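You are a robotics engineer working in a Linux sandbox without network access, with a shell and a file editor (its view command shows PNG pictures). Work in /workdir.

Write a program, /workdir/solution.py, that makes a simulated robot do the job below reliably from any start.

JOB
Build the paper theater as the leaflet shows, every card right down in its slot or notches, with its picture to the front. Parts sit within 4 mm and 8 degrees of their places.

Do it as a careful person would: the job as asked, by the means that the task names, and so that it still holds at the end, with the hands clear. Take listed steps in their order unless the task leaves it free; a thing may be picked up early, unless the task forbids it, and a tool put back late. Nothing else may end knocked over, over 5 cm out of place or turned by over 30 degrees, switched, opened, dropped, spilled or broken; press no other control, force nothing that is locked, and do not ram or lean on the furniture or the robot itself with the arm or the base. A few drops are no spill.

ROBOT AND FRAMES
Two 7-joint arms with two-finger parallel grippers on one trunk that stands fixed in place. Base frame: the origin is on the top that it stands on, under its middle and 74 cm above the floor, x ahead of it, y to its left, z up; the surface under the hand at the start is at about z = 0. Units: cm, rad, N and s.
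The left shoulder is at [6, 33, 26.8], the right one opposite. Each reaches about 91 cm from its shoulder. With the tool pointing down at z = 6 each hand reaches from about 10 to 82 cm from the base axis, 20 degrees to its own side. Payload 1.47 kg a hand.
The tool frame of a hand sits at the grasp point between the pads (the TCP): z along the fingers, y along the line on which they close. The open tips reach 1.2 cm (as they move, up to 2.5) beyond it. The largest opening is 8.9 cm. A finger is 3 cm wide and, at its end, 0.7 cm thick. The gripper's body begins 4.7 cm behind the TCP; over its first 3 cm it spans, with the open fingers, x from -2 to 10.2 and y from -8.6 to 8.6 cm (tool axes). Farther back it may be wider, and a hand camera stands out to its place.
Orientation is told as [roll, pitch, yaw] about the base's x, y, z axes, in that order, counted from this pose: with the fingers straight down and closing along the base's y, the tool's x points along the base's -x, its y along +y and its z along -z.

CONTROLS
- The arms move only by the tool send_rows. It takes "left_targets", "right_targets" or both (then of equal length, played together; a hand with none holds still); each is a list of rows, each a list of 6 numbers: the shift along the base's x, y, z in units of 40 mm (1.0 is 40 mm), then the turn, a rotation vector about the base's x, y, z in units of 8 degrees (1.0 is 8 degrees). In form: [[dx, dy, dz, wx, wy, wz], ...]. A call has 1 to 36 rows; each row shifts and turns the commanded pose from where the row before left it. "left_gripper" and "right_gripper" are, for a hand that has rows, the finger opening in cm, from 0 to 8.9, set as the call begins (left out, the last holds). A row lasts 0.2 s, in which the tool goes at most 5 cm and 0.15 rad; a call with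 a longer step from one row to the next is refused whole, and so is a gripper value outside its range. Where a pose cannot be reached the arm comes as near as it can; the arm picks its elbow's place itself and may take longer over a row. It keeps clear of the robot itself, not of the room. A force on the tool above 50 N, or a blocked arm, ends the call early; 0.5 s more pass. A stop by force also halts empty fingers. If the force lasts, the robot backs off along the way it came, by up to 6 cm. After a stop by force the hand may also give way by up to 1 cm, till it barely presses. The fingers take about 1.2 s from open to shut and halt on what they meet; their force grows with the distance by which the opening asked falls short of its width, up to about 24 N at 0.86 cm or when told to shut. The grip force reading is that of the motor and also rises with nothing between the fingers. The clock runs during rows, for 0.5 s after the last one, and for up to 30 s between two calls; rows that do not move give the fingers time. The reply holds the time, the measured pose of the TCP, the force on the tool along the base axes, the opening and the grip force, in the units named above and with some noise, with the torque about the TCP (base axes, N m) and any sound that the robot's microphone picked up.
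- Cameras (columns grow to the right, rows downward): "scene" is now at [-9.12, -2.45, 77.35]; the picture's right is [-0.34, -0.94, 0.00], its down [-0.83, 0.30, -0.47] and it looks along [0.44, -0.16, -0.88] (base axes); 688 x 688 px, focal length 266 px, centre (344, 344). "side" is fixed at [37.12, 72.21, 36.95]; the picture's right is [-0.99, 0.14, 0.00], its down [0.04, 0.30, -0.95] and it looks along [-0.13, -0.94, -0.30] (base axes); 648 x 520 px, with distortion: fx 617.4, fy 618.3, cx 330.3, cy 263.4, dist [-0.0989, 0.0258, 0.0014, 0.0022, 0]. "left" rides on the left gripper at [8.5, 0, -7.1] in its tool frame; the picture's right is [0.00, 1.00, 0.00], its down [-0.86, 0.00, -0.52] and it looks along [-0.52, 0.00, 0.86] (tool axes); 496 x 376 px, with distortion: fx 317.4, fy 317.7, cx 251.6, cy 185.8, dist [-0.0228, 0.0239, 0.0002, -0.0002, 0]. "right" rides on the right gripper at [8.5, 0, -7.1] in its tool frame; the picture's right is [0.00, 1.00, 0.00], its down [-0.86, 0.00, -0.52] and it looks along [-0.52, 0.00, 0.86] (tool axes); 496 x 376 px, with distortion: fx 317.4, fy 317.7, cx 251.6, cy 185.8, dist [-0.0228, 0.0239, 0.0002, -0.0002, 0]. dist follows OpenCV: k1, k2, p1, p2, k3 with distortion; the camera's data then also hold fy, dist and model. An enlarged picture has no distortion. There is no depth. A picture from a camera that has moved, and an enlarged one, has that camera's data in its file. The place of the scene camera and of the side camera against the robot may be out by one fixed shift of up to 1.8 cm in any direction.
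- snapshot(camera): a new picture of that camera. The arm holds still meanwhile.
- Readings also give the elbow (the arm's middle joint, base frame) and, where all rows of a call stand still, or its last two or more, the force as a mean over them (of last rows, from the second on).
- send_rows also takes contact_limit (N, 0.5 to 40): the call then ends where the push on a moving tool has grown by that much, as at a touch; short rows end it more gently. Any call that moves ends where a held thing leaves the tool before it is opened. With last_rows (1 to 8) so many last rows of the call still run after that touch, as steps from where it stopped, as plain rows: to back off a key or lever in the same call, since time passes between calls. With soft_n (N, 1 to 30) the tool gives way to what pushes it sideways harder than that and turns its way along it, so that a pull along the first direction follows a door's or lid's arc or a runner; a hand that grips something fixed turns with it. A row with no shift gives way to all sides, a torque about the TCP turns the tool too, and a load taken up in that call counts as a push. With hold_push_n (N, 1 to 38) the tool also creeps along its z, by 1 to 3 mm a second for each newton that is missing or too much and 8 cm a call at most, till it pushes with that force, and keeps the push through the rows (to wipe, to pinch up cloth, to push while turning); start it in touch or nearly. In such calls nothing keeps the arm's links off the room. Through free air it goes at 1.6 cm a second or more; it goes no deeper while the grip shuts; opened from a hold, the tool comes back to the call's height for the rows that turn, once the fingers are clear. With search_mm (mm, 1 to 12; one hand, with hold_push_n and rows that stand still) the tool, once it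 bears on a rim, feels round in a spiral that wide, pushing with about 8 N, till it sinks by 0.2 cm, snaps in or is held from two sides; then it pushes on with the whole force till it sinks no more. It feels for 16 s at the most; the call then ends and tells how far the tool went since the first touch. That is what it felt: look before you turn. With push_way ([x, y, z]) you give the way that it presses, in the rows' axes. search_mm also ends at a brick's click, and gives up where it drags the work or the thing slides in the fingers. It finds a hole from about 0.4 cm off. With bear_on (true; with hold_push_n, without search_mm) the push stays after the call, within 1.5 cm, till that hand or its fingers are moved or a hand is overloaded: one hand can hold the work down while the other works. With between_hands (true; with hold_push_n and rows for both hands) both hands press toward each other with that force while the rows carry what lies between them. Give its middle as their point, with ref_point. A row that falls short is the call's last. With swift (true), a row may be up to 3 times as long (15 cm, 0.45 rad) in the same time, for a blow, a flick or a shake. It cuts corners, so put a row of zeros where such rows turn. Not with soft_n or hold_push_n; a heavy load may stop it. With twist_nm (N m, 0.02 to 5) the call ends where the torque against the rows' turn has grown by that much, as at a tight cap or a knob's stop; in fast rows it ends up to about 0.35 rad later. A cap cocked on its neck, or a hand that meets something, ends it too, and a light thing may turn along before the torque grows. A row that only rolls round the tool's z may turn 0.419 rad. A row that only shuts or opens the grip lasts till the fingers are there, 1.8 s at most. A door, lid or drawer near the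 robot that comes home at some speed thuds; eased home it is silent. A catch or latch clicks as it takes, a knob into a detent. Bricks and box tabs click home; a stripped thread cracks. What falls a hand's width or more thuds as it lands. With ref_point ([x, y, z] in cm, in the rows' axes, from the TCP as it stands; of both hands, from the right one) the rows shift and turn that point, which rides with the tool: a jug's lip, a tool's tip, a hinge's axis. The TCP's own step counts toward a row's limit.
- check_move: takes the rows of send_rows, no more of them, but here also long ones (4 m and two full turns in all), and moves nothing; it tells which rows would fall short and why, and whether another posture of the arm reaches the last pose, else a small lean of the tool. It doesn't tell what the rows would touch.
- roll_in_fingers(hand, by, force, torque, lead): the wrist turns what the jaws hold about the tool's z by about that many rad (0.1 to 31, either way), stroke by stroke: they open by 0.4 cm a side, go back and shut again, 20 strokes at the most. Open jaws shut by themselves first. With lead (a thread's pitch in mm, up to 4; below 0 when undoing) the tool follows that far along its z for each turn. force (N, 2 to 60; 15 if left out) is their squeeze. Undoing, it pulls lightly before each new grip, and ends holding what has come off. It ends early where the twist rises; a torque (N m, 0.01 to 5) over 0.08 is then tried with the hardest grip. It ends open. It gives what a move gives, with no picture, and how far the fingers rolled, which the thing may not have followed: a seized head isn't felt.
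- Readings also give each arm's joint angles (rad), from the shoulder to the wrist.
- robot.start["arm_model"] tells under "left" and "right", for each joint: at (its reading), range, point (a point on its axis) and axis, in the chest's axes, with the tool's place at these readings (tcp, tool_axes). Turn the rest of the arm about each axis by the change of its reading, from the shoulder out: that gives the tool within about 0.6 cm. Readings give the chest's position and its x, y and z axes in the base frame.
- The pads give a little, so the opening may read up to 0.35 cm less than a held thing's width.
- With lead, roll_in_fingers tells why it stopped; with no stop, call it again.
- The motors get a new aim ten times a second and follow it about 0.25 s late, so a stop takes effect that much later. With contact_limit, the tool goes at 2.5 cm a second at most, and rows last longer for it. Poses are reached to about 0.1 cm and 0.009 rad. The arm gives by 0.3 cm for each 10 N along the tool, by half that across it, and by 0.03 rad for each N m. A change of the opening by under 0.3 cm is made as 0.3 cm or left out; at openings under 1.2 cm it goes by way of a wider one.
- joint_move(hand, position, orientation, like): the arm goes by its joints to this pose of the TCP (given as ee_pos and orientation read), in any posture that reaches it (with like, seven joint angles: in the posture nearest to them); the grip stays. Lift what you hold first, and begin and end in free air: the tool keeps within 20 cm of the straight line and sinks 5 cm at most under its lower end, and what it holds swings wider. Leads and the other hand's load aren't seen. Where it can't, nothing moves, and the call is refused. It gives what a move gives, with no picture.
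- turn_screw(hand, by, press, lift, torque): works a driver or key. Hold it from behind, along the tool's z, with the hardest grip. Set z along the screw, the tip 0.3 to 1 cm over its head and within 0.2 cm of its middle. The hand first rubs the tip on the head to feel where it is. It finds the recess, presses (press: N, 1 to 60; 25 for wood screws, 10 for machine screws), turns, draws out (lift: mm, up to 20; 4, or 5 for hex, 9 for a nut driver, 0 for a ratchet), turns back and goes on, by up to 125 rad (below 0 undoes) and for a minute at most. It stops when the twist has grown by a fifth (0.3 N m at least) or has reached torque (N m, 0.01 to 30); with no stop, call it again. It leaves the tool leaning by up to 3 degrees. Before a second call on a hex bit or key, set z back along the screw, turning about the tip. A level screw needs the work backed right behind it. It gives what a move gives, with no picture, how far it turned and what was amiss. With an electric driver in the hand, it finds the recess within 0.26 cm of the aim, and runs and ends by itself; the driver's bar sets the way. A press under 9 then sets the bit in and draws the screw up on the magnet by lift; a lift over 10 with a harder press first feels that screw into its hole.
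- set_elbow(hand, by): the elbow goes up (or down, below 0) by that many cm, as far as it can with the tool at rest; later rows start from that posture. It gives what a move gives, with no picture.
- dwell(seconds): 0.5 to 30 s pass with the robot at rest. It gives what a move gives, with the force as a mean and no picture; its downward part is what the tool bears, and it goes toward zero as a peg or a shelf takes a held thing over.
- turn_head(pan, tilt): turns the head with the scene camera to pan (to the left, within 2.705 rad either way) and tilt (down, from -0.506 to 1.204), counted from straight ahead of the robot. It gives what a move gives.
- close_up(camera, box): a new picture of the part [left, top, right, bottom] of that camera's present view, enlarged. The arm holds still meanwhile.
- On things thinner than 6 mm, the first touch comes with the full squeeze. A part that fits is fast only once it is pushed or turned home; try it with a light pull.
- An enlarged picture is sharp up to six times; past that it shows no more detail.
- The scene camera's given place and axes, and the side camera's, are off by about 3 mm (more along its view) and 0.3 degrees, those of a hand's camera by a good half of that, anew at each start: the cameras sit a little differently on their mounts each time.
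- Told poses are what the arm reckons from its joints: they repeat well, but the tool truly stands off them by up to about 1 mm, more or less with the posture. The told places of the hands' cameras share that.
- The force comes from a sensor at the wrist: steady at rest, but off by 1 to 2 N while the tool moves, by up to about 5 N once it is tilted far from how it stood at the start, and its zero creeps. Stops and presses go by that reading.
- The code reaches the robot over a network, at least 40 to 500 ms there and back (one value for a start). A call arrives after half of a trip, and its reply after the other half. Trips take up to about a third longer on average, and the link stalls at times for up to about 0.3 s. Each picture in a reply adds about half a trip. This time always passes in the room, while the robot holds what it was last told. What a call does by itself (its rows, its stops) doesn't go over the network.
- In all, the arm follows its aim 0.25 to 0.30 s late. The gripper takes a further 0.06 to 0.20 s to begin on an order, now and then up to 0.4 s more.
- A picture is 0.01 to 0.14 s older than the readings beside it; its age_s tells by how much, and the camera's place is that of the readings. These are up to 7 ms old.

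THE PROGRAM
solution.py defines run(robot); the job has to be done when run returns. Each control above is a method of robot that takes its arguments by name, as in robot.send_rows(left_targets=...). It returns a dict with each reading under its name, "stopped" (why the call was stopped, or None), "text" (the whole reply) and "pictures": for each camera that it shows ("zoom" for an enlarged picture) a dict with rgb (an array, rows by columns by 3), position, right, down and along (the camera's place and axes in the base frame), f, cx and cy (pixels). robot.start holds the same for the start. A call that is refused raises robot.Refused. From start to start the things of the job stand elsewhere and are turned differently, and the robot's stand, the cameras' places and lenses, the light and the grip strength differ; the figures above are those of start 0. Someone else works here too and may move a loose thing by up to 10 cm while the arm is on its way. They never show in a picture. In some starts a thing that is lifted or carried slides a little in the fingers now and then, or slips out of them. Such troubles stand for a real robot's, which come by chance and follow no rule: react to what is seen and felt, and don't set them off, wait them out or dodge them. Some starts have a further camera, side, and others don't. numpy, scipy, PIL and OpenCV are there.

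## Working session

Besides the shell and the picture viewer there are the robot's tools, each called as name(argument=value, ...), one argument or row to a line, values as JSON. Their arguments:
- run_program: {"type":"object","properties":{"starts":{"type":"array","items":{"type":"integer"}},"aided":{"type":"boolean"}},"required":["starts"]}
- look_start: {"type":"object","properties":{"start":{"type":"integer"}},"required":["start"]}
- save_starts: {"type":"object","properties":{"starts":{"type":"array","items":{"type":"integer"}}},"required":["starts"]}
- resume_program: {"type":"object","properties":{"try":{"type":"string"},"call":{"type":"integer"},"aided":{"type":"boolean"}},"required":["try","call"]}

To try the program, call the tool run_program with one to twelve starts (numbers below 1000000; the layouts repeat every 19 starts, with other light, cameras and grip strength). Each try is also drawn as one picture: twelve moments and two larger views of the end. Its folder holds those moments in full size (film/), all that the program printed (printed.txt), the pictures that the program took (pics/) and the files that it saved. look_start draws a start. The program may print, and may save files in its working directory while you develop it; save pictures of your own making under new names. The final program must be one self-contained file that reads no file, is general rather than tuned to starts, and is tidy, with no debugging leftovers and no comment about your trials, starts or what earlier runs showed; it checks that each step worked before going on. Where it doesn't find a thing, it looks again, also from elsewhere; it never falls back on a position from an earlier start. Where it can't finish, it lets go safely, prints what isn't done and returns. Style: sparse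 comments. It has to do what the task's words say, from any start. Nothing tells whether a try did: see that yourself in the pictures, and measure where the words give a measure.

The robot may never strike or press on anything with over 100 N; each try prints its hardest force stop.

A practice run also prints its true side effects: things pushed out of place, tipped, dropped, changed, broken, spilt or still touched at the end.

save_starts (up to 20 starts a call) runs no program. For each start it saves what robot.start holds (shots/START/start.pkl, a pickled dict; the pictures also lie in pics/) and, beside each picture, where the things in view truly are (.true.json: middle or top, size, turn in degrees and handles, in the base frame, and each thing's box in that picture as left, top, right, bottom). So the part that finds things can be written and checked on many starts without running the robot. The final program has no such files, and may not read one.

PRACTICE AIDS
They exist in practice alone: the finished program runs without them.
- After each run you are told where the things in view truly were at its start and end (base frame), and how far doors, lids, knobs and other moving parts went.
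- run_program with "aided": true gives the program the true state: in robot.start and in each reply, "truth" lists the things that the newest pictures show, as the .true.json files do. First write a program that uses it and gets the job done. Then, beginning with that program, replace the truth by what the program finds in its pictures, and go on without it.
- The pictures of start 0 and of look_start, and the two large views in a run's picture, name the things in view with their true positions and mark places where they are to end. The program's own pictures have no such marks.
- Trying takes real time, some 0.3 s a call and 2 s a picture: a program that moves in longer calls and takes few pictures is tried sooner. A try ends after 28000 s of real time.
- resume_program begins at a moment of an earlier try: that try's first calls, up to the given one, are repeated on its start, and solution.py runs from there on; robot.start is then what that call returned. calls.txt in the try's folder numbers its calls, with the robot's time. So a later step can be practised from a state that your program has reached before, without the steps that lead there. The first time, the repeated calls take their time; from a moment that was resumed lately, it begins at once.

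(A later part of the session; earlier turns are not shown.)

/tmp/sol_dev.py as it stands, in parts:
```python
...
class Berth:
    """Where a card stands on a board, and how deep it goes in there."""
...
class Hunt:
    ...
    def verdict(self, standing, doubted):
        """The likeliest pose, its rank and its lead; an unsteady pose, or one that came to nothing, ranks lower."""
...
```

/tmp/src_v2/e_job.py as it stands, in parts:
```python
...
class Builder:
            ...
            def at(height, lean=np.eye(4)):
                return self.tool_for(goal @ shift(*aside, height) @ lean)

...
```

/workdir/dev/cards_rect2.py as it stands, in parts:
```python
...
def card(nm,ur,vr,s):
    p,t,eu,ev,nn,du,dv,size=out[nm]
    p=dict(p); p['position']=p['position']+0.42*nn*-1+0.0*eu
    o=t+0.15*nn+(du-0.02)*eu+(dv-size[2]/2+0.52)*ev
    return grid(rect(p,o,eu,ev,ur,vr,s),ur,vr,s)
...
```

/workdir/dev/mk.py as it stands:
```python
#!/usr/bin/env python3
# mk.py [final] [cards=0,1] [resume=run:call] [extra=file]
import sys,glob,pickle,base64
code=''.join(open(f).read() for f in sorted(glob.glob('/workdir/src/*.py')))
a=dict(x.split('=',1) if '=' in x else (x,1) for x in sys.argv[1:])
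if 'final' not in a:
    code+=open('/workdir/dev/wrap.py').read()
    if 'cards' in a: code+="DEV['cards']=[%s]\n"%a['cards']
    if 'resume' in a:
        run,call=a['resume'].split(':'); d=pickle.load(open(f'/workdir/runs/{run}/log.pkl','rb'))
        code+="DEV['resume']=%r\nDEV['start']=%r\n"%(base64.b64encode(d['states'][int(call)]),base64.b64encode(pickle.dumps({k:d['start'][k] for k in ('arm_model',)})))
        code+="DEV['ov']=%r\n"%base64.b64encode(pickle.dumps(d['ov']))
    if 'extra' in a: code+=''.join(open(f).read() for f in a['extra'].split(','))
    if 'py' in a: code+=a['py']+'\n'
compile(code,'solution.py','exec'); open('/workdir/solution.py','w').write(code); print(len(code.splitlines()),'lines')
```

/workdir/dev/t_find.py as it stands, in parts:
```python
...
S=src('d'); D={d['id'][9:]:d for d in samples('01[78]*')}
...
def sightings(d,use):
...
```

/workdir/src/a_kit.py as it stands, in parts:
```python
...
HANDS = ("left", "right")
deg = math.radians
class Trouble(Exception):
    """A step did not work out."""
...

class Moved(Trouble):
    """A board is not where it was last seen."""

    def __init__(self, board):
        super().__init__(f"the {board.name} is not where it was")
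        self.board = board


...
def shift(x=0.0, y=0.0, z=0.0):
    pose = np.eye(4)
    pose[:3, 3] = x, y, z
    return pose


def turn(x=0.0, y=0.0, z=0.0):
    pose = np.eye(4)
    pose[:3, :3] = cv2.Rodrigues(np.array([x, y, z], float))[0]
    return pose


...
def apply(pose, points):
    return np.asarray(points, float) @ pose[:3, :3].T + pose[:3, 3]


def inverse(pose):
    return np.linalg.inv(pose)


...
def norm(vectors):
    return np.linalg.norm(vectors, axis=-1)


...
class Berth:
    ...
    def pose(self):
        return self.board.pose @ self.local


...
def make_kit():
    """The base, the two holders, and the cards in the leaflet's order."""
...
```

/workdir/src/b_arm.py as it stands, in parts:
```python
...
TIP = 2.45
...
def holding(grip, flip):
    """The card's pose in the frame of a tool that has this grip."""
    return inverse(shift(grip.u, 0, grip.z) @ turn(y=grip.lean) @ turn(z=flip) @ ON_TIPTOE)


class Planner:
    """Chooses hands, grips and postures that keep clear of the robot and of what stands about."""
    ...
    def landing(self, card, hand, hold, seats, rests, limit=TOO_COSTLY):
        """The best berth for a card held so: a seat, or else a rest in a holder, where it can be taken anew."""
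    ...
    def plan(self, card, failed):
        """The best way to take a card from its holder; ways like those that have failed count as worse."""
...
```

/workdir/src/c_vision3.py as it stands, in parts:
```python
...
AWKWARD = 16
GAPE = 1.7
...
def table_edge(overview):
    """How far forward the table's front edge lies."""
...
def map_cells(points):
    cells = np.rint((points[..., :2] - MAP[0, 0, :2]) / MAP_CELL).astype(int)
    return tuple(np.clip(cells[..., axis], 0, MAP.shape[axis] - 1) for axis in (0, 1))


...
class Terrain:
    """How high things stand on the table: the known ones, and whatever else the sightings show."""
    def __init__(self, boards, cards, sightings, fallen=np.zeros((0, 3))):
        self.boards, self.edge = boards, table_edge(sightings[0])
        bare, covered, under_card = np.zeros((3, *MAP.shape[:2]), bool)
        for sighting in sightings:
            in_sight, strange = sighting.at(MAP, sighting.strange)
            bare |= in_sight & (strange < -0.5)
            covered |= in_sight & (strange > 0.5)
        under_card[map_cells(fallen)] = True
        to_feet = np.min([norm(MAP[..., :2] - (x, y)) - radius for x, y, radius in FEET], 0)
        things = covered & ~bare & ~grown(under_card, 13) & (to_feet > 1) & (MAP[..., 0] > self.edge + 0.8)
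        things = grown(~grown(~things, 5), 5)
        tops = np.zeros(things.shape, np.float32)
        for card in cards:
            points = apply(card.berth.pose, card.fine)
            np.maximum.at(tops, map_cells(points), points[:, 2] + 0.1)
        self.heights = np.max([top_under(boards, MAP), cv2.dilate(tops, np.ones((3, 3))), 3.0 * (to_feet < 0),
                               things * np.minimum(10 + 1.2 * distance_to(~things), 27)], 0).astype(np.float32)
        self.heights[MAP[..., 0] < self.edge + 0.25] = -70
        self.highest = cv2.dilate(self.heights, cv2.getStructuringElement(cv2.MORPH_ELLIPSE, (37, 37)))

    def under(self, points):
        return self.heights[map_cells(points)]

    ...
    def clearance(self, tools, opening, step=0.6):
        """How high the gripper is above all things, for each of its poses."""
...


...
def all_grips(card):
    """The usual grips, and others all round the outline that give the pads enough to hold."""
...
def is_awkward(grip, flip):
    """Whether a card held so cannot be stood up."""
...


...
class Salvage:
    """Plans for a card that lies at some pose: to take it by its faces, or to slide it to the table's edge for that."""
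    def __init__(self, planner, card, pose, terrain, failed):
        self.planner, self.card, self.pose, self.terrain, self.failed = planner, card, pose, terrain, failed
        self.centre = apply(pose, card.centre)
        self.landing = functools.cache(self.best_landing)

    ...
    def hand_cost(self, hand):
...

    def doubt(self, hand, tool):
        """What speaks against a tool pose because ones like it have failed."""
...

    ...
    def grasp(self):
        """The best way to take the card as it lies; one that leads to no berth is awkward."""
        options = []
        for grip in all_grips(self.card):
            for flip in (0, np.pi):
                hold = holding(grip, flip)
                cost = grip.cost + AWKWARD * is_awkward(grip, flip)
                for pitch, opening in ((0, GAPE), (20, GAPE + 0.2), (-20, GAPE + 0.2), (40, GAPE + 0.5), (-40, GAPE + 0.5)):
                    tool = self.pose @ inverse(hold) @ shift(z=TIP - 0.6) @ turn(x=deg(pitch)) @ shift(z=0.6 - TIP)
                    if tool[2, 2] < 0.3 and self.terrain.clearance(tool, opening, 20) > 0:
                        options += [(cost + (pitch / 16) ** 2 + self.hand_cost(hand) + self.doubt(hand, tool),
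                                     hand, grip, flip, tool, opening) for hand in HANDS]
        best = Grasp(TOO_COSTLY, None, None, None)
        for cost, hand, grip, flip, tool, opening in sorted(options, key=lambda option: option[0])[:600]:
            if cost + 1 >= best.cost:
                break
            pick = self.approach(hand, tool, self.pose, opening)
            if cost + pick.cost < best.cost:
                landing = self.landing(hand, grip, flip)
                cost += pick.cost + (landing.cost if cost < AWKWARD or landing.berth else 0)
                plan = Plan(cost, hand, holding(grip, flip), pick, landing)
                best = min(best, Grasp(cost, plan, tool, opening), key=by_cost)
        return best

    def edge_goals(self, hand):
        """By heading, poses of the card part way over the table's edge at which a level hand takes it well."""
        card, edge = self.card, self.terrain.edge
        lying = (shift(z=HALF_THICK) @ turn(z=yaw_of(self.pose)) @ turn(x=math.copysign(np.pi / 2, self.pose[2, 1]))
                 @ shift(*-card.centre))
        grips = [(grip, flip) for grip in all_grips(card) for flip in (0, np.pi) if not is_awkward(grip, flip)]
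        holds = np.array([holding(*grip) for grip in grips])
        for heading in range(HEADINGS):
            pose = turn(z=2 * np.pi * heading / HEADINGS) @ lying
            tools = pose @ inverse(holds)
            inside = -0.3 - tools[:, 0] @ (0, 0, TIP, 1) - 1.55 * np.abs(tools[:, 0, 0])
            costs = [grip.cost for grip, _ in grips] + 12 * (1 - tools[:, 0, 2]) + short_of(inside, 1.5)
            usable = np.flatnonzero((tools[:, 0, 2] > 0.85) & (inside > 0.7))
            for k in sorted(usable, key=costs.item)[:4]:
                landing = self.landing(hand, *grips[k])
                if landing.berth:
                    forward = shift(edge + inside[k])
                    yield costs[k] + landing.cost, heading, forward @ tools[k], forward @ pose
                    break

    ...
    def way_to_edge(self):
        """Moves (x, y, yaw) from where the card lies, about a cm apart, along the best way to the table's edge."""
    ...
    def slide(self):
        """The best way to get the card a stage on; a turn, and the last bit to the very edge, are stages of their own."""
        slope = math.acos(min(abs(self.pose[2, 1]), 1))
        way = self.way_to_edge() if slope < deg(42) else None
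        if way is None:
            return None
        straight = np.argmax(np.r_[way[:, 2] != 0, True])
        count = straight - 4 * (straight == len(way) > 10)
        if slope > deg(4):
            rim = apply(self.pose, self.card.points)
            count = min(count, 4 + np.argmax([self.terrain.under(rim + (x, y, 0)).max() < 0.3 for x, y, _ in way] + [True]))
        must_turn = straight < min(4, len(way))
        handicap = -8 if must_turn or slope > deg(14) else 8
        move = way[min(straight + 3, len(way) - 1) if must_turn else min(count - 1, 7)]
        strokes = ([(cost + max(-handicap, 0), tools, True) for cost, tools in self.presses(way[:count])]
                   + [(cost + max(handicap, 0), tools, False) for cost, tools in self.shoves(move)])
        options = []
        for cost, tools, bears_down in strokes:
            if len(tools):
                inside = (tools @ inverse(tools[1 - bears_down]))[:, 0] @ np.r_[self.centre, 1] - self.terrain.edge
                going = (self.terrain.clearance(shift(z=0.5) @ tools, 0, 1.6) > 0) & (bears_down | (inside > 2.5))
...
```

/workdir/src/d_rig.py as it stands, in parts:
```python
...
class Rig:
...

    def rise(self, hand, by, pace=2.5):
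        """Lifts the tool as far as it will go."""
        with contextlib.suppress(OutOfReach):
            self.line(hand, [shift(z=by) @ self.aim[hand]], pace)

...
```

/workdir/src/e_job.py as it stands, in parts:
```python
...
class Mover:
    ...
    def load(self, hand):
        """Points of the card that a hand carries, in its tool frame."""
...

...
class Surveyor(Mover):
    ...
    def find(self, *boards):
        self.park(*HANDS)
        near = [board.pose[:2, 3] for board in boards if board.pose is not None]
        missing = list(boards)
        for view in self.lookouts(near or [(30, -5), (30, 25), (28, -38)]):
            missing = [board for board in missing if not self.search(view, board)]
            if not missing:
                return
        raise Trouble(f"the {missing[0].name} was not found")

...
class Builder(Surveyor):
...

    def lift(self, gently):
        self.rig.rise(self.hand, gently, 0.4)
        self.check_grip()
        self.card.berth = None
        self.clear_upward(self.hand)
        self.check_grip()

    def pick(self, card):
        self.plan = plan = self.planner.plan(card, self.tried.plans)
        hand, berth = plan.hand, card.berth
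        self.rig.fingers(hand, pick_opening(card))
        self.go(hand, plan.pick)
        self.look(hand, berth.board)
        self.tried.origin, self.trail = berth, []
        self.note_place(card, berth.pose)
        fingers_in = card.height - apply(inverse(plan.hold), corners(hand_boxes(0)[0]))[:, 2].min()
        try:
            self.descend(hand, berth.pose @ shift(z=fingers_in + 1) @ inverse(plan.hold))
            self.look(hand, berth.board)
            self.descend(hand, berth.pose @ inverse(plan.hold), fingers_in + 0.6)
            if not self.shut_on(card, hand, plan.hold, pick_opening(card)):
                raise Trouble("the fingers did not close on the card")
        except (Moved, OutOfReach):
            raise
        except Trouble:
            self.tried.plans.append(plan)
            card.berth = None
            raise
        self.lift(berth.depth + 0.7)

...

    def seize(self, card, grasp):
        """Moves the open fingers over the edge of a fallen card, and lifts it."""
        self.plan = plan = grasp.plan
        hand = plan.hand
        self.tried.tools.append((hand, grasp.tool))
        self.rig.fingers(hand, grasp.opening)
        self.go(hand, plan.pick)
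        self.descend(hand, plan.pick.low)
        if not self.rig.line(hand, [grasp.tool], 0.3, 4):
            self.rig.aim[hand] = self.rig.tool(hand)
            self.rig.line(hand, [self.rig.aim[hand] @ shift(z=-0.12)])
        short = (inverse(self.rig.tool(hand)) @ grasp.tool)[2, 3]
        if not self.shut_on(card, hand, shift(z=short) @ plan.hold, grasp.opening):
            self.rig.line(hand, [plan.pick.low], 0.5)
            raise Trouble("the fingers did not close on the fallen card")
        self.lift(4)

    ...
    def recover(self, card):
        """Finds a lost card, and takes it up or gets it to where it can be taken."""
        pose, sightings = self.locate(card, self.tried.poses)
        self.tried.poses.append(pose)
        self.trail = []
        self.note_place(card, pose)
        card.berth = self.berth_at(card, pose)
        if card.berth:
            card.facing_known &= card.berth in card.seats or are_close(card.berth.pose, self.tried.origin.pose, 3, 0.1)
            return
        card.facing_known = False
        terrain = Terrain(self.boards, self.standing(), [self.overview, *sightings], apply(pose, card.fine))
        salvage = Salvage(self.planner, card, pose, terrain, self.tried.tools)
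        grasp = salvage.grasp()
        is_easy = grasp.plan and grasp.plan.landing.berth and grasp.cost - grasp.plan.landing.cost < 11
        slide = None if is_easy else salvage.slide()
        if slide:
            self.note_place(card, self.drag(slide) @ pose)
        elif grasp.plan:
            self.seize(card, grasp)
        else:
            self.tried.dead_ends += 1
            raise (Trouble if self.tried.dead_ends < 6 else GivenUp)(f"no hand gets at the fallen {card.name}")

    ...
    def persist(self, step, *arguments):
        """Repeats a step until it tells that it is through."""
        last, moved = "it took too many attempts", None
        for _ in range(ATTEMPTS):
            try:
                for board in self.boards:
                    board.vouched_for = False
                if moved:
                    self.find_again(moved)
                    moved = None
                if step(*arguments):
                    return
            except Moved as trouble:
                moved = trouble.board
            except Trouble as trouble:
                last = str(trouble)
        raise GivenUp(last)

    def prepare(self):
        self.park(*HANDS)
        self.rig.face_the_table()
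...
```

```bash
cd /workdir && python3 - <<'E'
import sys; sys.path.insert(0,'dev'); from ed import *
sub('c_vision3.py','''        self.boards, self.edge = boards, table_edge(sightings[0])
''','''        self.boards, self.edge = boards, table_edge(sightings[0])
        self.standing = np.vstack([apply(card.berth.pose, card.fine) for card in cards])
''')
sub('c_vision3.py','''        for card in cards:
            points = apply(card.berth.pose, card.fine)
            np.maximum.at(tops, map_cells(points), points[:, 2] + 0.1)
''','''        np.maximum.at(tops, map_cells(self.standing), self.standing[:, 2] + 0.1)
''')
sub('c_vision3.py','''        options = []
        for grip in all_grips(self.card):
            for flip in (0, np.pi):
                hold = holding(grip, flip)
                cost = grip.cost + AWKWARD * is_awkward(grip, flip)
                for pitch, opening in ((0, GAPE), (20, GAPE + 0.2), (-20, GAPE + 0.2), (40, GAPE + 0.5), (-40, GAPE + 0.5)):
                    tool = self.pose @ inverse(hold) @ shift(z=TIP - 0.6) @ turn(x=deg(pitch)) @ shift(z=0.6 - TIP)
                    if tool[2, 2] < 0.3 and self.terrain.clearance(tool, opening, 20) > 0:
                        options += [(cost + (pitch / 16) ** 2 + self.hand_cost(hand) + self.doubt(hand, tool),
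                                     hand, grip, flip, tool, opening) for hand in HANDS]
''','''        # Fingers that close aslant on a card between standing ones would lever these apart.
        is_wedged = self.slope > deg(42) and self.terrain.under(apply(self.pose, self.card.points)).max() > 4
        options = []
        for grip, flip in itertools.product(all_grips(self.card), (0, np.pi)):
            square = self.pose @ inverse(holding(grip, flip))
            for pitch, wider in ((0, 0), (20, 0.2), (-20, 0.2), (40, 0.5), (-40, 0.5)):
                cost = grip.cost + AWKWARD * is_awkward(grip, flip) + (pitch / 16) ** 2 + is_wedged * abs(pitch) / 4
                tool = square @ shift(z=TIP - 0.6) @ turn(x=deg(pitch)) @ shift(z=0.6 - TIP)
                if tool[2, 2] < 0.3 and self.terrain.clearance(tool, GAPE + wider, 20) > 0:
                    options += [(cost + self.hand_cost(hand) + self.doubt(hand, tool), hand, grip, flip, tool, GAPE + wider)
                                for hand in HANDS]
''')
sub('c_vision3.py','''        self.centre = apply(pose, card.centre)
        self.landing''','''        self.centre, self.slope = apply(pose, card.centre), math.acos(min(abs(pose[2, 1]), 1))
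        self.landing''')
sub('c_vision3.py','''        slope = math.acos(min(abs(self.pose[2, 1]), 1))
        way = self.way_to_edge() if slope < deg(42) else None''','''        way = self.way_to_edge() if self.slope < deg(42) else None''')
sub('c_vision3.py','if slope > deg(4):','if self.slope > deg(4):')
sub('c_vision3.py','must_turn or slope > deg(14)','must_turn or self.slope > deg(14)')
sub('c_vision3.py','''    def edge_goals(self, hand):''','''    def way_out(self, tool):
        """The shift after which the grasped card can be lifted without hooking under a standing one."""
        standing, points = KDTree(self.terrain.standing), apply(self.pose, self.card.points)

        def cost(way):
            path = np.vstack([np.linspace(0, way, 1 + int(4 * norm(way))), np.linspace(way, way + (0, 0, 14), 57)])
            hits = np.isfinite(standing.query(points + path[:, None], distance_upper_bound=0.17)[0]).sum()
            gap = self.terrain.clearance([shift(*place) @ tool for place in np.linspace(0, way, 6)], 0.3).min()
            return hits + 5 * norm(way[:2]) + 0.1 * way[2] + 1e4 * (gap < 0)

        level = np.cross(self.pose[:3, 1], (0, 0, 1))
        return min((aside * level + (0, 0, up) for aside in range(-8, 9, 2) for up in (4, 7)), key=cost)

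    def edge_goals(self, hand):''')
sub('e_job.py','''    def lift(self, gently):
        self.rig.rise(self.hand, gently, 0.4)
''','''    def lift(self, way_out):
        self.rig.rise(self.hand, way_out[2], 0.4, way_out[:2])
''')
sub('e_job.py','self.lift(berth.depth + 0.7)','self.lift((0, 0, berth.depth + 0.7))')
sub('e_job.py','def seize(self, card, grasp):','def seize(self, card, grasp, way_out):')
sub('e_job.py','self.lift(4)','self.lift(way_out)')
sub('e_job.py','self.seize(card, grasp)','self.seize(card, grasp, salvage.way_out(grasp.tool))')
sub('d_rig.py','''    def rise(self, hand, by, pace=2.5):''','''    def rise(self, hand, by, pace=2.5, aside=(0, 0)):''')
sub('d_rig.py','[shift(z=by) @ self.aim[hand]], pace)','[shift(*aside, by) @ self.aim[hand]], pace)')
sub('a_kit.py','''class Moved(Trouble):''','''class NotFound(Trouble):
    """A board does not show from any side."""


class Moved(Trouble):''')
sub('e_job.py','raise Trouble(f"the {missing[0].name} was not found")','raise NotFound(f"the {missing[0].name} was not found")')
sub('e_job.py','''        last, moved = "it took too many attempts", None
''','''        last, moved, vain_searches = "it took too many attempts", None, 0
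''')
sub('e_job.py','''                last = str(trouble)
''','''                last = str(trouble)
                vain_searches += isinstance(trouble, NotFound)
                if vain_searches > 4:
                    break
''')
E
cat > dev/t_wedge.py <<'E'
import sys; sys.argv=['','x']; sys.path.insert(0,'/workdir/dev')
from t_find import *
d=pickle.load(open('/workdir/runs/044_start73/log.pkl','rb'))
st=pickle.loads(d['states'][527]); base,H,C=S.make_kit()
for b,k in zip([base,*H],('base','sky','arch')): b.pose=st['boards'][k]
for c,(s,h,f) in zip(C,st['cards']): c.berth=None if s is None else (c.seats+c.rests)[s]
print([ (f[0],f[1]) for f in d['fits'] if f[0] not in('board','card')])
f=[f for f in d['fits'] if f[0] not in('board','card')][-1]; print([type(x) for x in f])
pickle.dump((d['start'],st,f),open('/tmp/w.pkl','wb'))
E
OMP_NUM_THREADS=1 python3 dev/t_wedge.py; grep -n "FITS.append(('" dev/wrap.py | cut -c150-420; sed -n 1,40p dev/t_find.py | cut -c1-220
```

```text
[('verdict', 41), ('verdict', 91), ('verdict', 92), ('verdict', 94), ('verdict', 95), ('verdict', 97), ('verdict', 98), ('verdict', 100), ('verdict', 101), ('verdict', 120), ('verdict', 122)]
[<class 'str'>, <class 'int'>, <class 'str'>, <class 'tuple'>, <class 'list'>]
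uple(r), np.packbits(view.clear))); return r

elf.card.height / 2)), 1), true_text(self.card)); FITS.append(('verdict', PX.npic, self.card.name, r, [s.view.pose for s in self.sightings])); return r
import sys,time; sys.path.insert(0,'/workdir/dev')
from ds import *
S=src('d'); D={d['id'][9:]:d for d in samples('01[78]*')}
keys=[k for k in sys.argv[2:]] or [k for k in D if k not in('4:0','27:5','31:4')]
part=sys.argv[1]
if part in '01': keys=keys[int(part)::2]
def sightings(d,use):
    base,H,C,card=world(S,d); P=S.Planner(d['start'],base,C); boards=[base,*H]
    sph=np.vstack([S.MAST_SPHERES]+[P.arms[h].spheres(d['joints'][h][None])[0][:3] for h in S.HANDS])+(0,0,0,1)
    out=[]; import types,os
    REF=pickle.load(open('/workdir/dev/ref.pkl','rb')) if os.path.exists('/workdir/dev/ref.pkl') else {}
    run,i=d['id'][9:].split(':')
    for j in range(int(i)):
        k='%s:%d'%(run,j)
        if k in REF:
            for c in C:
                if c.name==D[k]['card']: c.berth=types.SimpleNamespace(pose=REF[k])
    for v in d['views'][1:]:
        if v.get('k',-1) not in use: continue
        s2=sph if 'k' in v else np.vstack([sph]+[P.arms[h].spheres(d['joints'][h][None])[0]+(0,0,0,1.5) for h in S.HANDS])
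        out.append(S.Sighting(view(S,v),boards,[k for k in C if k.berth],s2,d['at']))
    return card,boards,out
def overview(d):
    import types
    k=d['id'][9:].split(':')[0]+':0'; d=D[k]; base,H,C,card=world(S,d); P=S.Planner(d['start'],base,C)
    card.berth=types.SimpleNamespace(pose=pickle.load(open('/workdir/dev/ref.pkl','rb'))[k])
    sph=np.vstack([S.MAST_SPHERES]+[P.arms[h].spheres(d['joints'][h][None])[0] for h in S.HANDS])+(0,0,0,1)
    return S.Sighting(view(S,d['views'][0]),[base,*H],[k for k in C if k.berth],sph,np.array([25,0,0]))
if __name__=='__main__':
  res={}; ALL={}
  for key in keys:
    d=D[key]; t=time.time(); card,boards,sg=sightings(d,(-1,0,1,2,3))
    h=S.Hunt(card,d['at'],boards,overview(d))
    for s in sg: h.add(s)
    t1=time.time(); cand=list(h.candidates()); t2=time.time(); fits=[h.fitted(p) for p,s in cand]
    ref=S.apply(pickle.load(open('/workdir/dev/ref.pkl','rb'))[key],card.points[::7])
    def err(p): return S.norm(S.apply(p,card.points)[None]-ref[:,None]).min(1).max()
    rows=sorted([(f.quality+s/3,s,f.quality,f.count,err(f.pose),i) for i,((p,s),f) in enumerate(zip(cand,fits))],reverse=True)
    good=[r for r in rows if r[4]<0.75]; bad=[r for r in rows if r[4]>1.5]; fm=lambda r:'%.2f s%.2f q%.2f n%d e%.1f i%d'%r[0] if r else '-'
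    print(key,card.name[:8],'OK  ' if rows[0][4]<0.75 else 'FAIL best '+fm(rows)+' good',fm(good),' | bad',fm(bad),flush=True); res[key]=fits[rows[0][5]].pose; ALL[key]=(cand,[tuple(f) for f in fits]); pickle.dump(ALL,op
```

```bash
cd /workdir && cat > dev/t_wedge.py <<'E'
import sys,glob,types; sys.argv=['','x']; sys.path.insert(0,'/workdir/dev')
from t_find import *
S.table_edge=lambda o:-5.2
stub=types.SimpleNamespace(strange=None,at=lambda p,s:(np.zeros(p.shape[:2],bool),np.zeros(p.shape[:2])))
for run in sorted(glob.glob('/workdir/runs/0[2-4]*/log.pkl'))[::-1]:
    d=pickle.load(open(run,'rb')); txt=open(run.replace('.pkl','.txt')).read()
    import re
    for m in re.finditer(r'>> recover (.*?) #(\d+) t\d+\n((?:  #\d+ verdict.*\n|  #.*\n|   .*\n)*)  (grasp.*|no grasp)',txt):
        v=re.findall(r'verdict.*c\((.*?)\) n\[(.*?)\] up\[(.*?)\]',m[3])
        if not v: continue
        c,n,up=[np.array(x.split(),float) for x in v[-1]]
        if abs(n[2])>0.74: continue
        st=pickle.loads(d['states'][int(m[2])]); base,H,C=S.make_kit()
        for b,k in zip([base,*H],('base','sky','arch')): b.pose=st['boards'][k]
        for k,(s,h,f) in zip(C,st['cards']): k.berth=None if s is None else (k.seats+k.rests)[s] if isinstance(s,int) else S.Berth([base,*H][s[0]],s[1],s[2])
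        card=[k for k in C if k.name==m[1]][0]
        pose=min((f[3][0] for f in d['fits'] if f[0]=='verdict' and f[2]==card.name),key=lambda p:S.norm(S.apply(p,card.centre)-c)+S.norm(p[:3,1]-n),default=None)
        if pose is None: continue
        P=S.Planner(d['start'],base,C); T=S.Terrain([base,*H],[k for k in C if k.berth],[stub],S.apply(pose,card.fine)); sv=S.Salvage(P,card,pose,T,[])
        g=sv.grasp(); out='-'
        if g.plan:
            h=S.inverse(g.plan.hold); pit=np.degrees(np.arcsin((S.inverse(pose)@g.tool)[1,2])); t=time.time(); w=sv.way_out(g.tool)
            out='%s c%.1f lean %.0f tip(%.1f %.1f) pitch %.0f -> %s way %s %.1fs'%(g.plan.hand,g.cost,np.degrees(np.arctan2(-h[0,2],-h[2,2])),*S.apply(h,(0,0,S.TIP))[::2],pit,g.plan.landing.berth and g.plan.landing.berth.board.name[:7],np.round(w,1),time.time()-t)
        print(run.split('/')[3],m[2],card.name[:7],'z%.1f slope %.0f'%(c[2],np.degrees(sv.slope)),'OLD',re.sub(r' z\[.*\]','',m[4])[6:62],'NEW',out,flush=True)
E
OMP_NUM_THREADS=1 timeout 550 python3 dev/t_wedge.py
```

```text
044_start78 723 toadsto z3.2 slope 47 OLD left c32.2 lean -75 tip(0.2 0.5) pitch 40 -> None NEW left c16.9 lean 30 tip(-0.9 5.3) pitch 40 -> theater way [0. 0. 4.] 0.0s
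044_start78 985 fence z2.5 slope 85 OLD right c4.2 lean -0 tip(0.0 1.9) pitch 0 -> theater base NEW right c4.2 lean -0 tip(0.0 1.9) pitch 0 -> theater way [0. 0. 4.] 0.1s
044_start78 1086 stage a z7.9 slope 86 OLD left c2.5 lean 0 tip(0.0 10.3) pitch 0 -> theater base NEW left c2.5 lean 0 tip(0.0 10.3) pitch 0 -> theater way [0. 0. 4.] 0.1s
044_start77 214 hill z4.4 slope 51 OLD left c14.7 lean -0 tip(2.4 6.7) pitch -40 -> theater bas NEW left c17.2 lean -75 tip(0.6 7.5) pitch -20 -> None way [0. 0. 4.] 0.1s
044_start75 409 hedgeho z5.1 slope 60 OLD sp NEW -
044_start75 447 hedgeho z5.1 slope 60 OLD sp NEW -
044_start75 485 hedgeho z5.2 slope 63 OLD right c31.6 lean -15 tip(-2.8 2.7) pitch 40 -> holder of NEW -
044_start73 527 cloud h z9.1 slope 84 OLD right c7.2 lean 30 tip(2.4 4.5) pitch 20 -> theater base NEW right c12.2 lean 30 tip(2.4 4.5) pitch 20 -> theater way [1.8 0.9 4. ] 0.2s
041_start62 212 fence z2.7 slope 85 OLD left c9.1 lean 0 tip(7.3 2.0) pitch 0 -> theater base NEW left c9.1 lean 0 tip(7.3 2.0) pitch 0 -> theater way [0. 0. 4.] 0.1s
038_start62 164 cottage z2.9 slope 90 OLD right c12.0 lean 30 tip(1.3 5.8) pitch -20 -> theater ba NEW right c12.0 lean 30 tip(1.3 5.8) pitch -20 -> theater way [0. 0. 4.] 0.1s
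038_start62 240 hedgeho z3.9 slope 84 OLD right c23.2 lean -135 tip(-0.6 2.1) pitch -0 -> None NEW right c23.2 lean -135 tip(-0.6 2.1) pitch -0 -> None way [0. 0. 4.] 0.1s
038_start62 447 hedgeho z2.7 slope 82 OLD right c11.4 lean 0 tip(1.1 3.8) pitch 40 -> theater base NEW right c11.4 lean 0 tip(1.1 3.8) pitch 40 -> theater way [0. 0. 4.] 0.0s
038_start62 1293 moon ha z6.5 slope 86 OLD right c2.1 lean 0 tip(0.0 3.4) pitch -0 -> theater base NEW right c2.1 lean 0 tip(0.0 3.4) pitch -0 -> theater way [0. 0. 4.] 0.1s
038_start57 608 toadsto z1.9 slope 90 OLD right c7.8 lean -45 tip(-0.1 4.7) pitch -0 -> theater ba NEW right c7.8 lean -45 tip(-0.1 4.7) pitch -0 -> theater way [0. 0. 4.] 0.1s
038_start57 868 moon ha z6.8 slope 86 OLD right c3.1 lean 0 tip(0.0 3.4) pitch -0 -> theater base NEW right c3.1 lean 0 tip(0.0 3.4) pitch -0 -> theater way [0. 0. 4.] 0.1s
037_start39 115 hill z5.1 slope 90 OLD left c14.4 lean -0 tip(2.4 6.7) pitch 40 -> theater base NEW left c14.4 lean -0 tip(2.4 6.7) pitch 40 -> theater way [0. 0. 4.] 0.1s
029_start5 346 stage a z7.6 slope 86 OLD left c2.4 lean 0 tip(0.0 10.3) pitch -0 -> theater base NEW left c2.4 lean 0 tip(0.0 10.3) pitch -0 -> theater way [0. 0. 4.] 0.1s
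```

```bash
cd /workdir && python3 - <<'E'
import sys; sys.path.insert(0,'dev'); from ed import *
sub('c_vision3.py','''        # Fingers that close aslant on a card between standing ones would lever these apart.
        is_wedged = self.slope > deg(42) and self.terrain.under(apply(self.pose, self.card.points)).max() > 4
''','')
sub('c_vision3.py',' + is_wedged * abs(pitch) / 4','')
E
python3 dev/mk.py resume=044_start73:527
```

```text
2648 lines
```

resume_program(
  try="044_start73",
  call=527,
  aided=true,
)

```text
start 73: the program ran to its end; ended at 7445 s after 2499 calls; force stops 0; side effects: none; picture: runs/045_start73/film.png
truly, at the start (base frame, cm): theater base middle [27.5, -7.1, 1.1], turned -176.0 degrees; night sky card middle [43.4, -30.4, 7.5], turned -81.0 degrees; hill card middle [30.6, 22.1, 4.3], turned -103.0 degrees; pine tree card middle [36.8, -36.7, 5.2], turned -81.0 degrees; cottage card middle [22.7, 19.8, 4.4], turned -103.0 degrees; hedgehog card middle [35.3, -27.3, 3.2], turned -81.0 degrees; toadstool card middle [24.7, 28.6, 3.6], turned -103.0 degrees; fence card middle [28.9, -32.7, 2.4], turned -81.0 degrees; stage arch middle [34.4, 21.3, 7.5], turned -103.0 degrees; notched rail middle [20.1, 24.5, 2.2], turned -103.0 degrees; notched rail middle [32.4, -32.2, 2.2], turned -81.0 degrees; moon hanger middle [39.6, -31.0, 4.0], turned -81.0 degrees; cloud hanger middle [27.1, 22.9, 3.3], turned -103.0 degrees; mini mister middle [38.3, 43.5, 4.1], turned -90.0 degrees; card holder middle [27.1, 22.9, 0.9], turned -103.0 degrees; leaflet middle [61.4, -9.3, 13.3], turned -89.0 degrees
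truly, at the end (base frame, cm): theater base middle [27.5, -7.0, 1.1], turned -175.0 degrees; night sky card middle [27.9, -13.0, 7.7], turned -175.0 degrees; hill card middle [27.8, -10.6, 4.5], turned -175.0 degrees; pine tree card middle [32.2, -7.8, 5.3], turned -176.0 degrees; cottage card middle [24.2, -8.5, 4.6], turned -175.0 degrees; hedgehog card middle [28.7, -5.7, 3.4], turned -175.0 degrees; toadstool card middle [21.8, -6.3, 3.8], turned -176.0 degrees; fence card middle [27.3, -3.4, 2.6], turned -175.0 degrees; stage arch middle [27.1, -1.0, 7.7], turned -175.0 degrees; notched rail middle [35.5, -6.4, 14.2], turned -86.0 degrees; notched rail middle [19.5, -7.7, 14.2], turned -86.0 degrees; moon hanger middle [27.6, -9.9, 13.3], turned -172.0 degrees; cloud hanger middle [27.3, -4.6, 13.5], turned -175.0 degrees; dauber cap middle [24.3, 57.5, 1.0], turned 90.0 degrees; dauber cap middle [24.3, 50.5, 1.0], turned 90.0 degrees; heart page middle [13.8, -75.3, 1.5], turned -88.0 degrees
Not finished, because a card has left its place and could no TRUTH bad=1: night 0.08 0.01 0.00 y0 t0 | hill -0.01 0.01 0. END t7445 calls 2499 pics 724 cpu 2644
```

```bash
cd /workdir && grep -v "picture True\|picture False" runs/045_start73/log.txt | cut -c1-240 | head -70; wc -l runs/045_start73/log.txt
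```

```text
  #14 inspected night 1.00/220 hill 0.92/144 pine 1.00/36 cottage 0.94/52 hedgehog 0.76/21 toadstool 0.00/0 stage 1.00/221 left 1.00/128 right 1.00/124 moon 0.99/269 ! ASTRAY ['hedgehog']
NOW bad=1: night -0.02 0.02 0.00 y-1 t0 | hill 0.09 0.00 0.05 y0 t0 | pine -0.02 -0.02 -0.05 y-1 t1 | cottage 0.00 -0.07 0.05 y-1 t0 | hedgehog -0.00 -0.01 -0.00 y-1 t0 | toadstool 0.02 -0.06 -0.04 y-1 t0 | fence 0.01 -0.01 0.05 y0 t0 | sta
  press with right yaw 90 cost 0.8
  #17 look (27.58 -7.07 -175.53°) q0.96 n265 reach 0 d(0.03 0.01 -0.14°)
    #18 line STOP z12.00 err [ 0.03  0.06 -1.35] [ 0.  5. -4.] F [-0.4, -0.5, -0.5] 0.0 5
    #19 line STOP z11.84 err [ 0.02  0.06 -3.89] [-2.  5. -4.] F [-0.6, -0.2, -0.3] 0.0 4
    #20 line STOP z9.25 err [ 0.1   0.14 -1.3 ] [ 3.  3. -3.] F [0.6, 0.8, 1.0] 0.0 10
   ! #22 press_home: Trouble the card is not right down in its place
>> recover hedgehog #22 t1248
  #26 found theater base (27.24 -7.38 -175.19°)
  #35 verdict n3 r0.75 l0.15 c(29.1 -6.5 3.5) n[-0.62  0.33 -0.71] up[-0.19  0.82  0.54] mid [28.9 -6.5  3.6] T[28.7, -5.8, 3.4] y-175 t0
  #42 verdict n5 r0.62 l0.04 c(28.4 -6.0 3.9) n[ 0.23 -0.96  0.13] up[ 0.31 -0.06 -0.95] mid [28.3 -6.1  3.8] T[28.7, -5.8, 3.4] y-175 t0
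  #52 verdict n8 r0.53 l0.01 c(28.1 -4.7 6.7) n[-0.86  0.51 -0.06] up[-0.51 -0.86  0.01] mid [28.1 -4.8  6.5] T[28.7, -5.8, 3.4] y-175 t0
  #62 verdict n11 r0.56 l0.02 c(28.3 -7.6 2.4) n[-0.  0.  1.] up[ 0.88 -0.48  0.  ] mid [28.2 -7.7  2.4] T[28.7, -5.8, 3.4] y-175 t0
  #72 verdict n3 r0.69 l0.03 c(29.1 -6.3 4.1) n[ 0.81 -0.55  0.18] up[-0.57 -0.68  0.47] mid [29.1 -6.3  4.2] T[28.7, -5.8, 3.4] y-175 t0
  #79 verdict n5 r0.60 l0.07 c(28.5 -6.8 4.3) n[-0.54  0.58 -0.61] up[-0.74  0.02  0.67] mid [28.4 -6.9  4.2] T[28.7, -5.8, 3.4] y-175 t0
  #89 verdict n8 r0.52 l0.04 c(28.0 -6.8 2.3) n[ 0. -0. -1.] up[-0.42  0.91 -0.  ] mid [27.8 -6.8  2.3] T[28.7, -5.8, 3.4] y-175 t0
  #99 verdict n11 r0.60 l0.03 c(28.1 -4.9 6.5) n[ 0.91 -0.41 -0.01] up[-0.41 -0.91  0.05] mid [28.1 -4.9  6.6] T[28.7, -5.8, 3.4] y-175 t0
  #109 verdict n3 r0.71 l0.08 c(28.4 -5.2 4.8) n[ 0.01  0.95 -0.31] up[-0.56 -0.25 -0.79] mid [28.5 -5.3  4.7] T[28.7, -5.8, 3.4] y-175 t0
  #116 verdict n5 r0.54 l0.05 c(28.7 -6.2 2.4) n[ 0. -0.  1.] up[-0.61  0.79  0.  ] mid [28.8 -6.1  2.4] T[28.7, -5.8, 3.4] y-175 t0
  #126 verdict n8 r0.57 l0.02 c(28.7 -6.4 3.0) n[-0.12  0.4  -0.91] up[0.35 0.87 0.34] mid [28.6 -6.3  3.1] T[28.7, -5.8, 3.4] y-175 t0
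  #136 verdict n11 r0.64 l0.07 c(28.6 -6.4 3.1) n[-0.23  0.36 -0.91] up[0.33 0.9  0.28] mid [28.5 -6.4  3.1] T[28.7, -5.8, 3.4] y-175 t0
  #146 verdict n3 r0.73 l0.13 c(31.3 43.5 2.9) n[ 1.   -0.03 -0.02] up[0.04 0.89 0.45] mid [31.3 43.6  2.8] T[28.7, -5.8, 3.4] y-175 t0
  #153 verdict n5 r0.74 l0.06 c(31.0 43.6 2.2) n[-0.83  0.23 -0.51] up[-0.47  0.22  0.86] mid [31.  43.5  2.2] T[28.7, -5.8, 3.4] y-175 t0
  #163 verdict n8 r0.67 l0.10 c(31.4 43.6 2.8) n[ 0.89  0.17 -0.43] up[ 0.19 -0.98  0.  ] mid [31.5 43.5  2.9] T[28.7, -5.8, 3.4] y-175 t0
  #173 verdict n11 r0.59 l0.06 c(31.1 43.6 3.2) n[ 0.91  0.   -0.4 ] up[-0.12 -0.96 -0.27] mid [31.2 43.5  3.3] T[28.7, -5.8, 3.4] y-175 t0
  #182 verdict n3 r0.68 l0.18 c(51.1 -28.1 2.5) n[-0.84 -0.11 -0.54] up[ 0.32  0.69 -0.64] mid [ 51.1 -27.9   2.6] T[28.7, -5.8, 3.4] y-175 t0
  #189 verdict n5 r0.60 l0.04 c(23.5 -13.6 2.3) n[ 0. -0.  1.] up[ 0.6 -0.8 -0. ] mid [ 23.4 -13.7   2.3] T[28.7, -5.8, 3.4] y-175 t0
  #199 verdict n8 r0.65 l0.05 c(27.3 -12.1 3.3) n[ 0.1  -0.42  0.9 ] up[-0.09  0.9   0.42] mid [ 27.5 -12.1   3.3] T[28.7, -5.8, 3.4] y-175 t0
  #209 verdict n11 r0.67 l0.09 c(27.3 -12.1 3.0) n[ 0.08 -0.32  0.94] up[-0.1   0.94  0.33] mid [ 27.4 -12.1   3. ] T[28.7, -5.8, 3.4] y-175 t0
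  no grasp
  slide None
   ! #209 advance: Trouble no hand gets at the fallen hedgehog
>> recover hedgehog #209 t1705
  #220 verdict n3 r0.59 l0.03 c(28.4 -5.2 4.0) n[-0.11  0.98 -0.16] up[-0.54 -0.19 -0.82] mid [28.5 -5.2  3.9] T[28.7, -5.8, 3.4] y-175 t0
  #227 verdict n5 r0.62 l0.07 c(28.3 -4.9 4.6) n[-0.17  0.93 -0.31] up[0.98 0.2  0.05] mid [28.3 -4.8  4.7] T[28.7, -5.8, 3.4] y-175 t0
  #237 verdict n8 r0.72 l0.21 c(29.0 -5.9 4.5) n[-0.11  0.99  0.02] up[-0.08  0.01 -1.  ] mid [29.1 -5.9  4.4] T[28.7, -5.8, 3.4] y-175 t0
  #247 verdict n3 r0.61 l0.05 c(28.9 -6.1 3.7) n[ 0.54 -0.56  0.64] up[-0.84 -0.42  0.35] mid [28.9 -6.   3.8] T[28.7, -5.8, 3.4] y-175 t0
  #256 verdict n5 r0.63 l0.09 c(28.6 -6.3 2.4) n[ 0.  0. -1.] up[-0.07  1.    0.  ] mid [28.4 -6.3  2.4] T[28.7, -5.8, 3.4] y-175 t0
  #268 verdict n8 r0.58 l0.02 c(19.1 -4.4 2.4) n[-0.22  0.04  0.98] up[ 0.74 -0.64  0.19] mid [19.1 -4.6  2.4] T[28.7, -5.8, 3.4] y-175 t0
  #278 verdict n11 r0.58 l0.03 c(19.4 -4.8 2.3) n[-0. -0.  1.] up[ 0.63 -0.78  0.  ] mid [19.3 -4.9  2.3] T[28.7, -5.8, 3.4] y-175 t0
  #288 verdict n3 r0.77 l0.09 c(31.1 43.5 2.9) n[ 1.   -0.03  0.04] up[0.01 0.89 0.46] mid [31.1 43.6  2.8] T[28.7, -5.8, 3.4] y-175 t0
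  #295 verdict n5 r0.59 l0.12 c(31.3 43.3 2.7) n[-0.82 -0.14  0.55] up[0.55 0.03 0.83] mid [31.4 43.2  2.7] T[28.7, -5.8, 3.4] y-175 t0
  #305 verdict n8 r0.67 l0.03 c(31.1 42.9 3.0) n[ 0.31 -0.92  0.21] up[0.94 0.34 0.08] mid [31.1 42.9  2.9] T[28.7, -5.8, 3.4] y-175 t0
  #315 verdict n11 r0.67 l0.04 c(31.3 43.7 2.6) n[ 0.92  0.12 -0.38] up[ 0.08 -0.99 -0.11] mid [31.4 43.6  2.7] T[28.7, -5.8, 3.4] y-175 t0
  no grasp
  slide None
   ! #315 advance: Trouble no hand gets at the fallen hedgehog
>> recover hedgehog #315 t1967
  #326 verdict n3 r0.65 l0.03 c(28.8 -6.5 3.9) n[ 0.6  -0.44  0.67] up[ 0.71  0.68 -0.19] mid [28.9 -6.5  3.8] T[28.7, -5.8, 3.4] y-175 t0
  #333 verdict n5 r0.56 l0.02 c(29.5 -5.7 5.2) n[ 0.22 -0.96  0.14] up[-0.72 -0.26 -0.64] mid [29.4 -5.7  5.3] T[28.7, -5.8, 3.4] y-175 t0
  #343 verdict n8 r0.52 l0.02 c(28.0 -7.9 2.4) n[ 0. -0.  1.] up[-0.55 -0.84 -0.  ] mid [27.9 -7.8  2.4] T[28.7, -5.8, 3.4] y-175 t0
  #353 verdict n11 r0.62 l0.05 c(28.4 -7.3 2.3) n[ 0. -0. -1.] up[-0.36 -0.93 -0.  ] mid [28.5 -7.4  2.3] T[28.7, -5.8, 3.4] y-175 t0
  #363 verdict n3 r0.61 l0.08 c(31.1 -7.5 2.4) n[-0.  0. -1.] up[-0.56  0.83  0.  ] mid [31.  -7.6  2.4] T[28.7, -5.8, 3.4] y-175 t0
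  #372 verdict n5 r0.63 l0.12 c(28.9 -5.5 3.5) n[-0.38  0.74 -0.55] up[-0.34 -0.67 -0.66] mid [29.  -5.5  3.4] T[28.7, -5.8, 3.4] y-175 t0
  #382 verdict n8 r0.65 l0.10 c(19.2 -4.5 2.5) n[ 0.2  -0.01 -0.98] up[-0.88  0.44 -0.19] mid [19.1 -4.6  2.4] T[28.7, -5.8, 3.4] y-175 t0
  #394 verdict n11 r0.58 l0.05 c(28.5 -6.1 3.4) n[ 0.03 -1.    0.08] up[-0.36  0.07  0.93] mid [28.6 -6.1  3.5] T[28.7, -5.8, 3.4] y-175 t0
  #404 verdict n3 r0.73 l0.02 c(31.2 43.6 2.9) n[ 1.   -0.03  0.01] up[0.03 0.92 0.38] mid [31.2 43.7  2.8] T[28.7, -5.8, 3.4] y-175 t0
  #411 verdict n5 r0.64 l0.06 c(31.4 43.6 2.8) n[-0.84 -0.    0.54] up[-0.5   0.39 -0.77] mid [31.4 43.8  2.8] T[28.7, -5.8, 3.4] y-175 t0
  #421 verdict n8 r0.71 l0.05 c(31.2 43.6 2.2) n[-0.94 -0.16 -0.29] up[ 0.33 -0.51 -0.79] mid [31.2 43.7  2.1] T[28.7, -5.8, 3.4] y-175 t0
  #431 verdict n11 r0.68 l0.10 c(31.5 43.3 2.6) n[-0.99  0.01 -0.11] up[ 0.05  0.93 -0.36] mid [31.4 43.4  2.8] T[28.7, -5.8, 3.4] y-175 t0
  #440 verdict n3 r0.73 l0.12 c(51.5 -28.2 2.2) n[-0.85 -0.14 -0.51] up[ 0.27  0.72 -0.64] mid [ 51.5 -28.1   2.3] T[28.7, -5.8, 3.4] y-175 t0
  #449 verdict n5 r0.60 l0.11 c(32.4 -13.1 3.0) n[0.07 0.   1.  ] up[ 0.62 -0.78 -0.04] mid [ 32.3 -13.2   3. ] T[28.7, -5.8, 3.4] y-175 t0
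  #459 verdict n8 r0.58 l0.05 c(31.1 -13.5 2.3) n[-0.  0. -1.] up[-0.26 -0.97 -0.  ] mid [ 31.2 -13.6   2.3] T[28.7, -5.8, 3.4] y-175 t0
  #469 verdict n11 r0.59 l0.09 c(30.0 -13.6 2.3) n[-0. -0.  1.] up[ 0.41 -0.91 -0.  ] mid [ 29.9 -13.7   2.3] T[28.7, -5.8, 3.4] y-175 t0
  grasp left c23.2 lean -150 tip(-0.5 1.9) pitch 0 z[ 0.09  0.63 -0.77] -> None
  slide None
    #474 line STOP z7.07 err [ 0.02 -0.09 -2.12] [-1. -3. -1.] F [0.7, -0.2, 0.7] 1.68 4
  #477 shut False 1.68 [0.7, -0.4, 0.6]
   ! #478 advance: Trouble the fingers did not close on the fallen card
375 runs/045_start73/log.txt
```

```bash
cd /workdir && grep -v "picture True\|picture False\|verdict" runs/045_start73/log.txt | cut -c1-200 | sed -n '/recover cloud/,$p' | head -40; python3 - <<'E'
import re,glob,collections,numpy as np
S=collections.defaultdict(list)
for f in sorted(glob.glob('/workdir/runs/0[34]*/log.txt')):
    if '045' in f: continue
    for l in open(f):
        if 'inspected' in l:
            late='moon' in l
            for n,m,c in re.findall(r'(\w+) (\d\.\d\d)/(\d+)',l):
                if int(c)>12: S[n,late].append((float(m),int(c),f.split('/')[3]))
for k,v in sorted(S.items()):
    v.sort(); print(k,len(v),[(a,b,c[:3]+c[9:]) for a,b,c in v[:4]])
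E
```

```text
>> recover cloud hanger #1736 t5539
  grasp right c7.0 lean 30 tip(2.6 4.9) pitch 0 z[-0.14 -0.09 -0.99] -> theater base
  #1770 shut True 0.28 [-0.6, 0.4, 1.3]
  #1775 show q0.77 d [-0.041 -0.084] -0.06° raw [-0.15 -0.15]
    #1776 swing posture off [-0.448  0.043  0.137 -0.036  0.296  0.183 -0.293]
   REFUSED #1777 joint_move right [ 0.8  -1.13  0.13  2.48 -0.31  1.17  0.85] it found no way there; nothing moved
  #1782 look (27.43 -7.04 -175.61°) q0.77 n208 reach 0 d(-0.03 -0.37 -0.44°)
  #1784 look (27.40 -7.05 -175.37°) q0.72 n140 reach 0 d(0.03 0.01 0.24°)
    #1785 line ok   z10.76 err [-0.09 -0.18  0.46] [-3. 14.  7.] F [-1.0, 0.1, 7.5] 0.28 8
  fed 0.16
  #1801 inspected night 0.82/140 hill 1.00/5 pine 1.00/17 cottage 1.00/32 toadstool 0.00/0 stage 0.99/143 left 1.00/79 right 0.91/79 moon 0.31/185 cloud 0.99/185 ! ASTRAY ['moon hanger']
NOW bad=1: night 0.08 0.01 0.00 y0 t0 | hill -0.01 0.01 0.05 y0 t0 | pine -0.02 -0.03 -0.05 y-1 t1 | cottage 0.01 0.03 0.05 y0 t0 | hedgehog -0.10 0.00 -0.00 y0 t0 | toadstool 0.03 0.04 -0.04 y-1 t0 |
  press with right yaw 90 cost 0.0
  #1804 look (27.54 -7.05 -175.41°) q0.76 n236 reach 0 d(0.03 -0.01 -0.01°)
    #1806 line STOP z19.17 err [ 0.07  0.07 -1.02] [ 0.  2. -1.] F [-0.1, 0.2, 1.7] 0.0 4
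    #1807 line STOP z19.16 err [ 0.08  0.1  -1.01] [-5.  7.  0.] F [-0.9, -0.1, 2.8] 0.0 10
   ! #1808 press_home: Trouble the card is not right down in its place
>> recover moon hanger #1808 t5697
  no grasp
  slide None
   ! #1884 advance: Trouble no hand gets at the fallen moon hanger
>> recover moon hanger #1884 t5861
  no grasp
  slide None
   ! #1998 advance: Trouble no hand gets at the fallen moon hanger
>> recover moon hanger #1998 t6142
  no grasp
  slide None
   ! #2075 advance: Trouble no hand gets at the fallen moon hanger
>> recover moon hanger #2075 t6328
  no grasp
  slide None
   ! #2190 advance: Trouble no hand gets at the fallen moon hanger
>> recover moon hanger #2190 t6636
  no grasp
  slide None
   ! #2304 advance: Trouble no hand gets at the fallen moon hanger
>> recover moon hanger #2304 t6936
  no grasp
  slide None
('cloud', True) 26 [(0.98, 265, '03739'), (0.98, 266, '03750'), (0.99, 260, '03754'), (0.99, 262, '03742')]
('cottage', False) 53 [(0.97, 63, '03863'), (0.97, 80, '03857'), (0.98, 51, '04363'), (0.98, 51, '04475')]
('cottage', True) 35 [(0.97, 33, '03972'), (0.98, 50, '04363'), (0.98, 52, '03857'), (0.98, 52, '03864')]
('hedgehog', False) 48 [(0.97, 64, '03756'), (0.97, 64, '04478'), (0.97, 99, '03754'), (0.97, 99, '04477')]
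('hedgehog', True) 35 [(1.0, 20, '03756'), (1.0, 20, '03857'), (1.0, 20, '03857'), (1.0, 20, '03967')]
('hill', False) 60 [(1.0, 143, '03756'), (1.0, 143, '03859'), (1.0, 143, '03965'), (1.0, 143, '04475')]
('hill', True) 35 [(0.99, 131, '04363'), (0.99, 131, '04363'), (1.0, 43, '03860'), (1.0, 43, '04475')]
('left', False) 9 [(1.0, 120, '03965'), (1.0, 126, '03864'), (1.0, 131, '04477'), (1.0, 133, '03862')]
('left', True) 35 [(0.99, 121, '03857'), (0.99, 129, '03857'), (1.0, 108, '03864'), (1.0, 114, '03756')]
('moon', True) 35 [(0.96, 273, '03972'), (0.96, 274, '04069'), (0.96, 290, '04363'), (0.96, 291, '04363')]
('night', False) 65 [(0.77, 260, '03739'), (0.98, 182, '03863'), (0.98, 261, '03750'), (0.98, 275, '03863')]
('night', True) 35 [(1.0, 217, '04478'), (1.0, 218, '03859'), (1.0, 218, '03965'), (1.0, 218, '03967')]
('pine', False) 56 [(0.97, 60, '04476'), (0.98, 60, '04475'), (0.98, 60, '04477'), (1.0, 34, '03862')]
('pine', True) 35 [(1.0, 19, '03862'), (1.0, 19, '03966'), (1.0, 19, '03969'), (1.0, 19, '04474')]
('right', False) 6 [(0.99, 158, '04269'), (0.99, 159, '04069'), (1.0, 132, '03864'), (1.0, 134, '03862')]
('right', True) 35 [(0.98, 126, '03750'), (0.99, 124, '03967'), (0.99, 134, '03756'), (0.99, 137, '03969')]
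('stage', False) 12 [(0.95, 266, '03863'), (0.97, 225, '04269'), (0.97, 226, '04069'), (0.98, 245, '04478')]
('stage', True) 35 [(0.89, 222, '04476'), (0.97, 222, '04069'), (0.97, 223, '03750'), (0.97, 223, '03969')]
('toadstool', False) 34 [(0.94, 17, '03863'), (0.94, 17, '04363'), (0.96, 49, '03754'), (0.97, 33, '03859')]
('toadstool', True) 2 [(0.94, 17, '04363'), (0.94, 17, '04363')]
```

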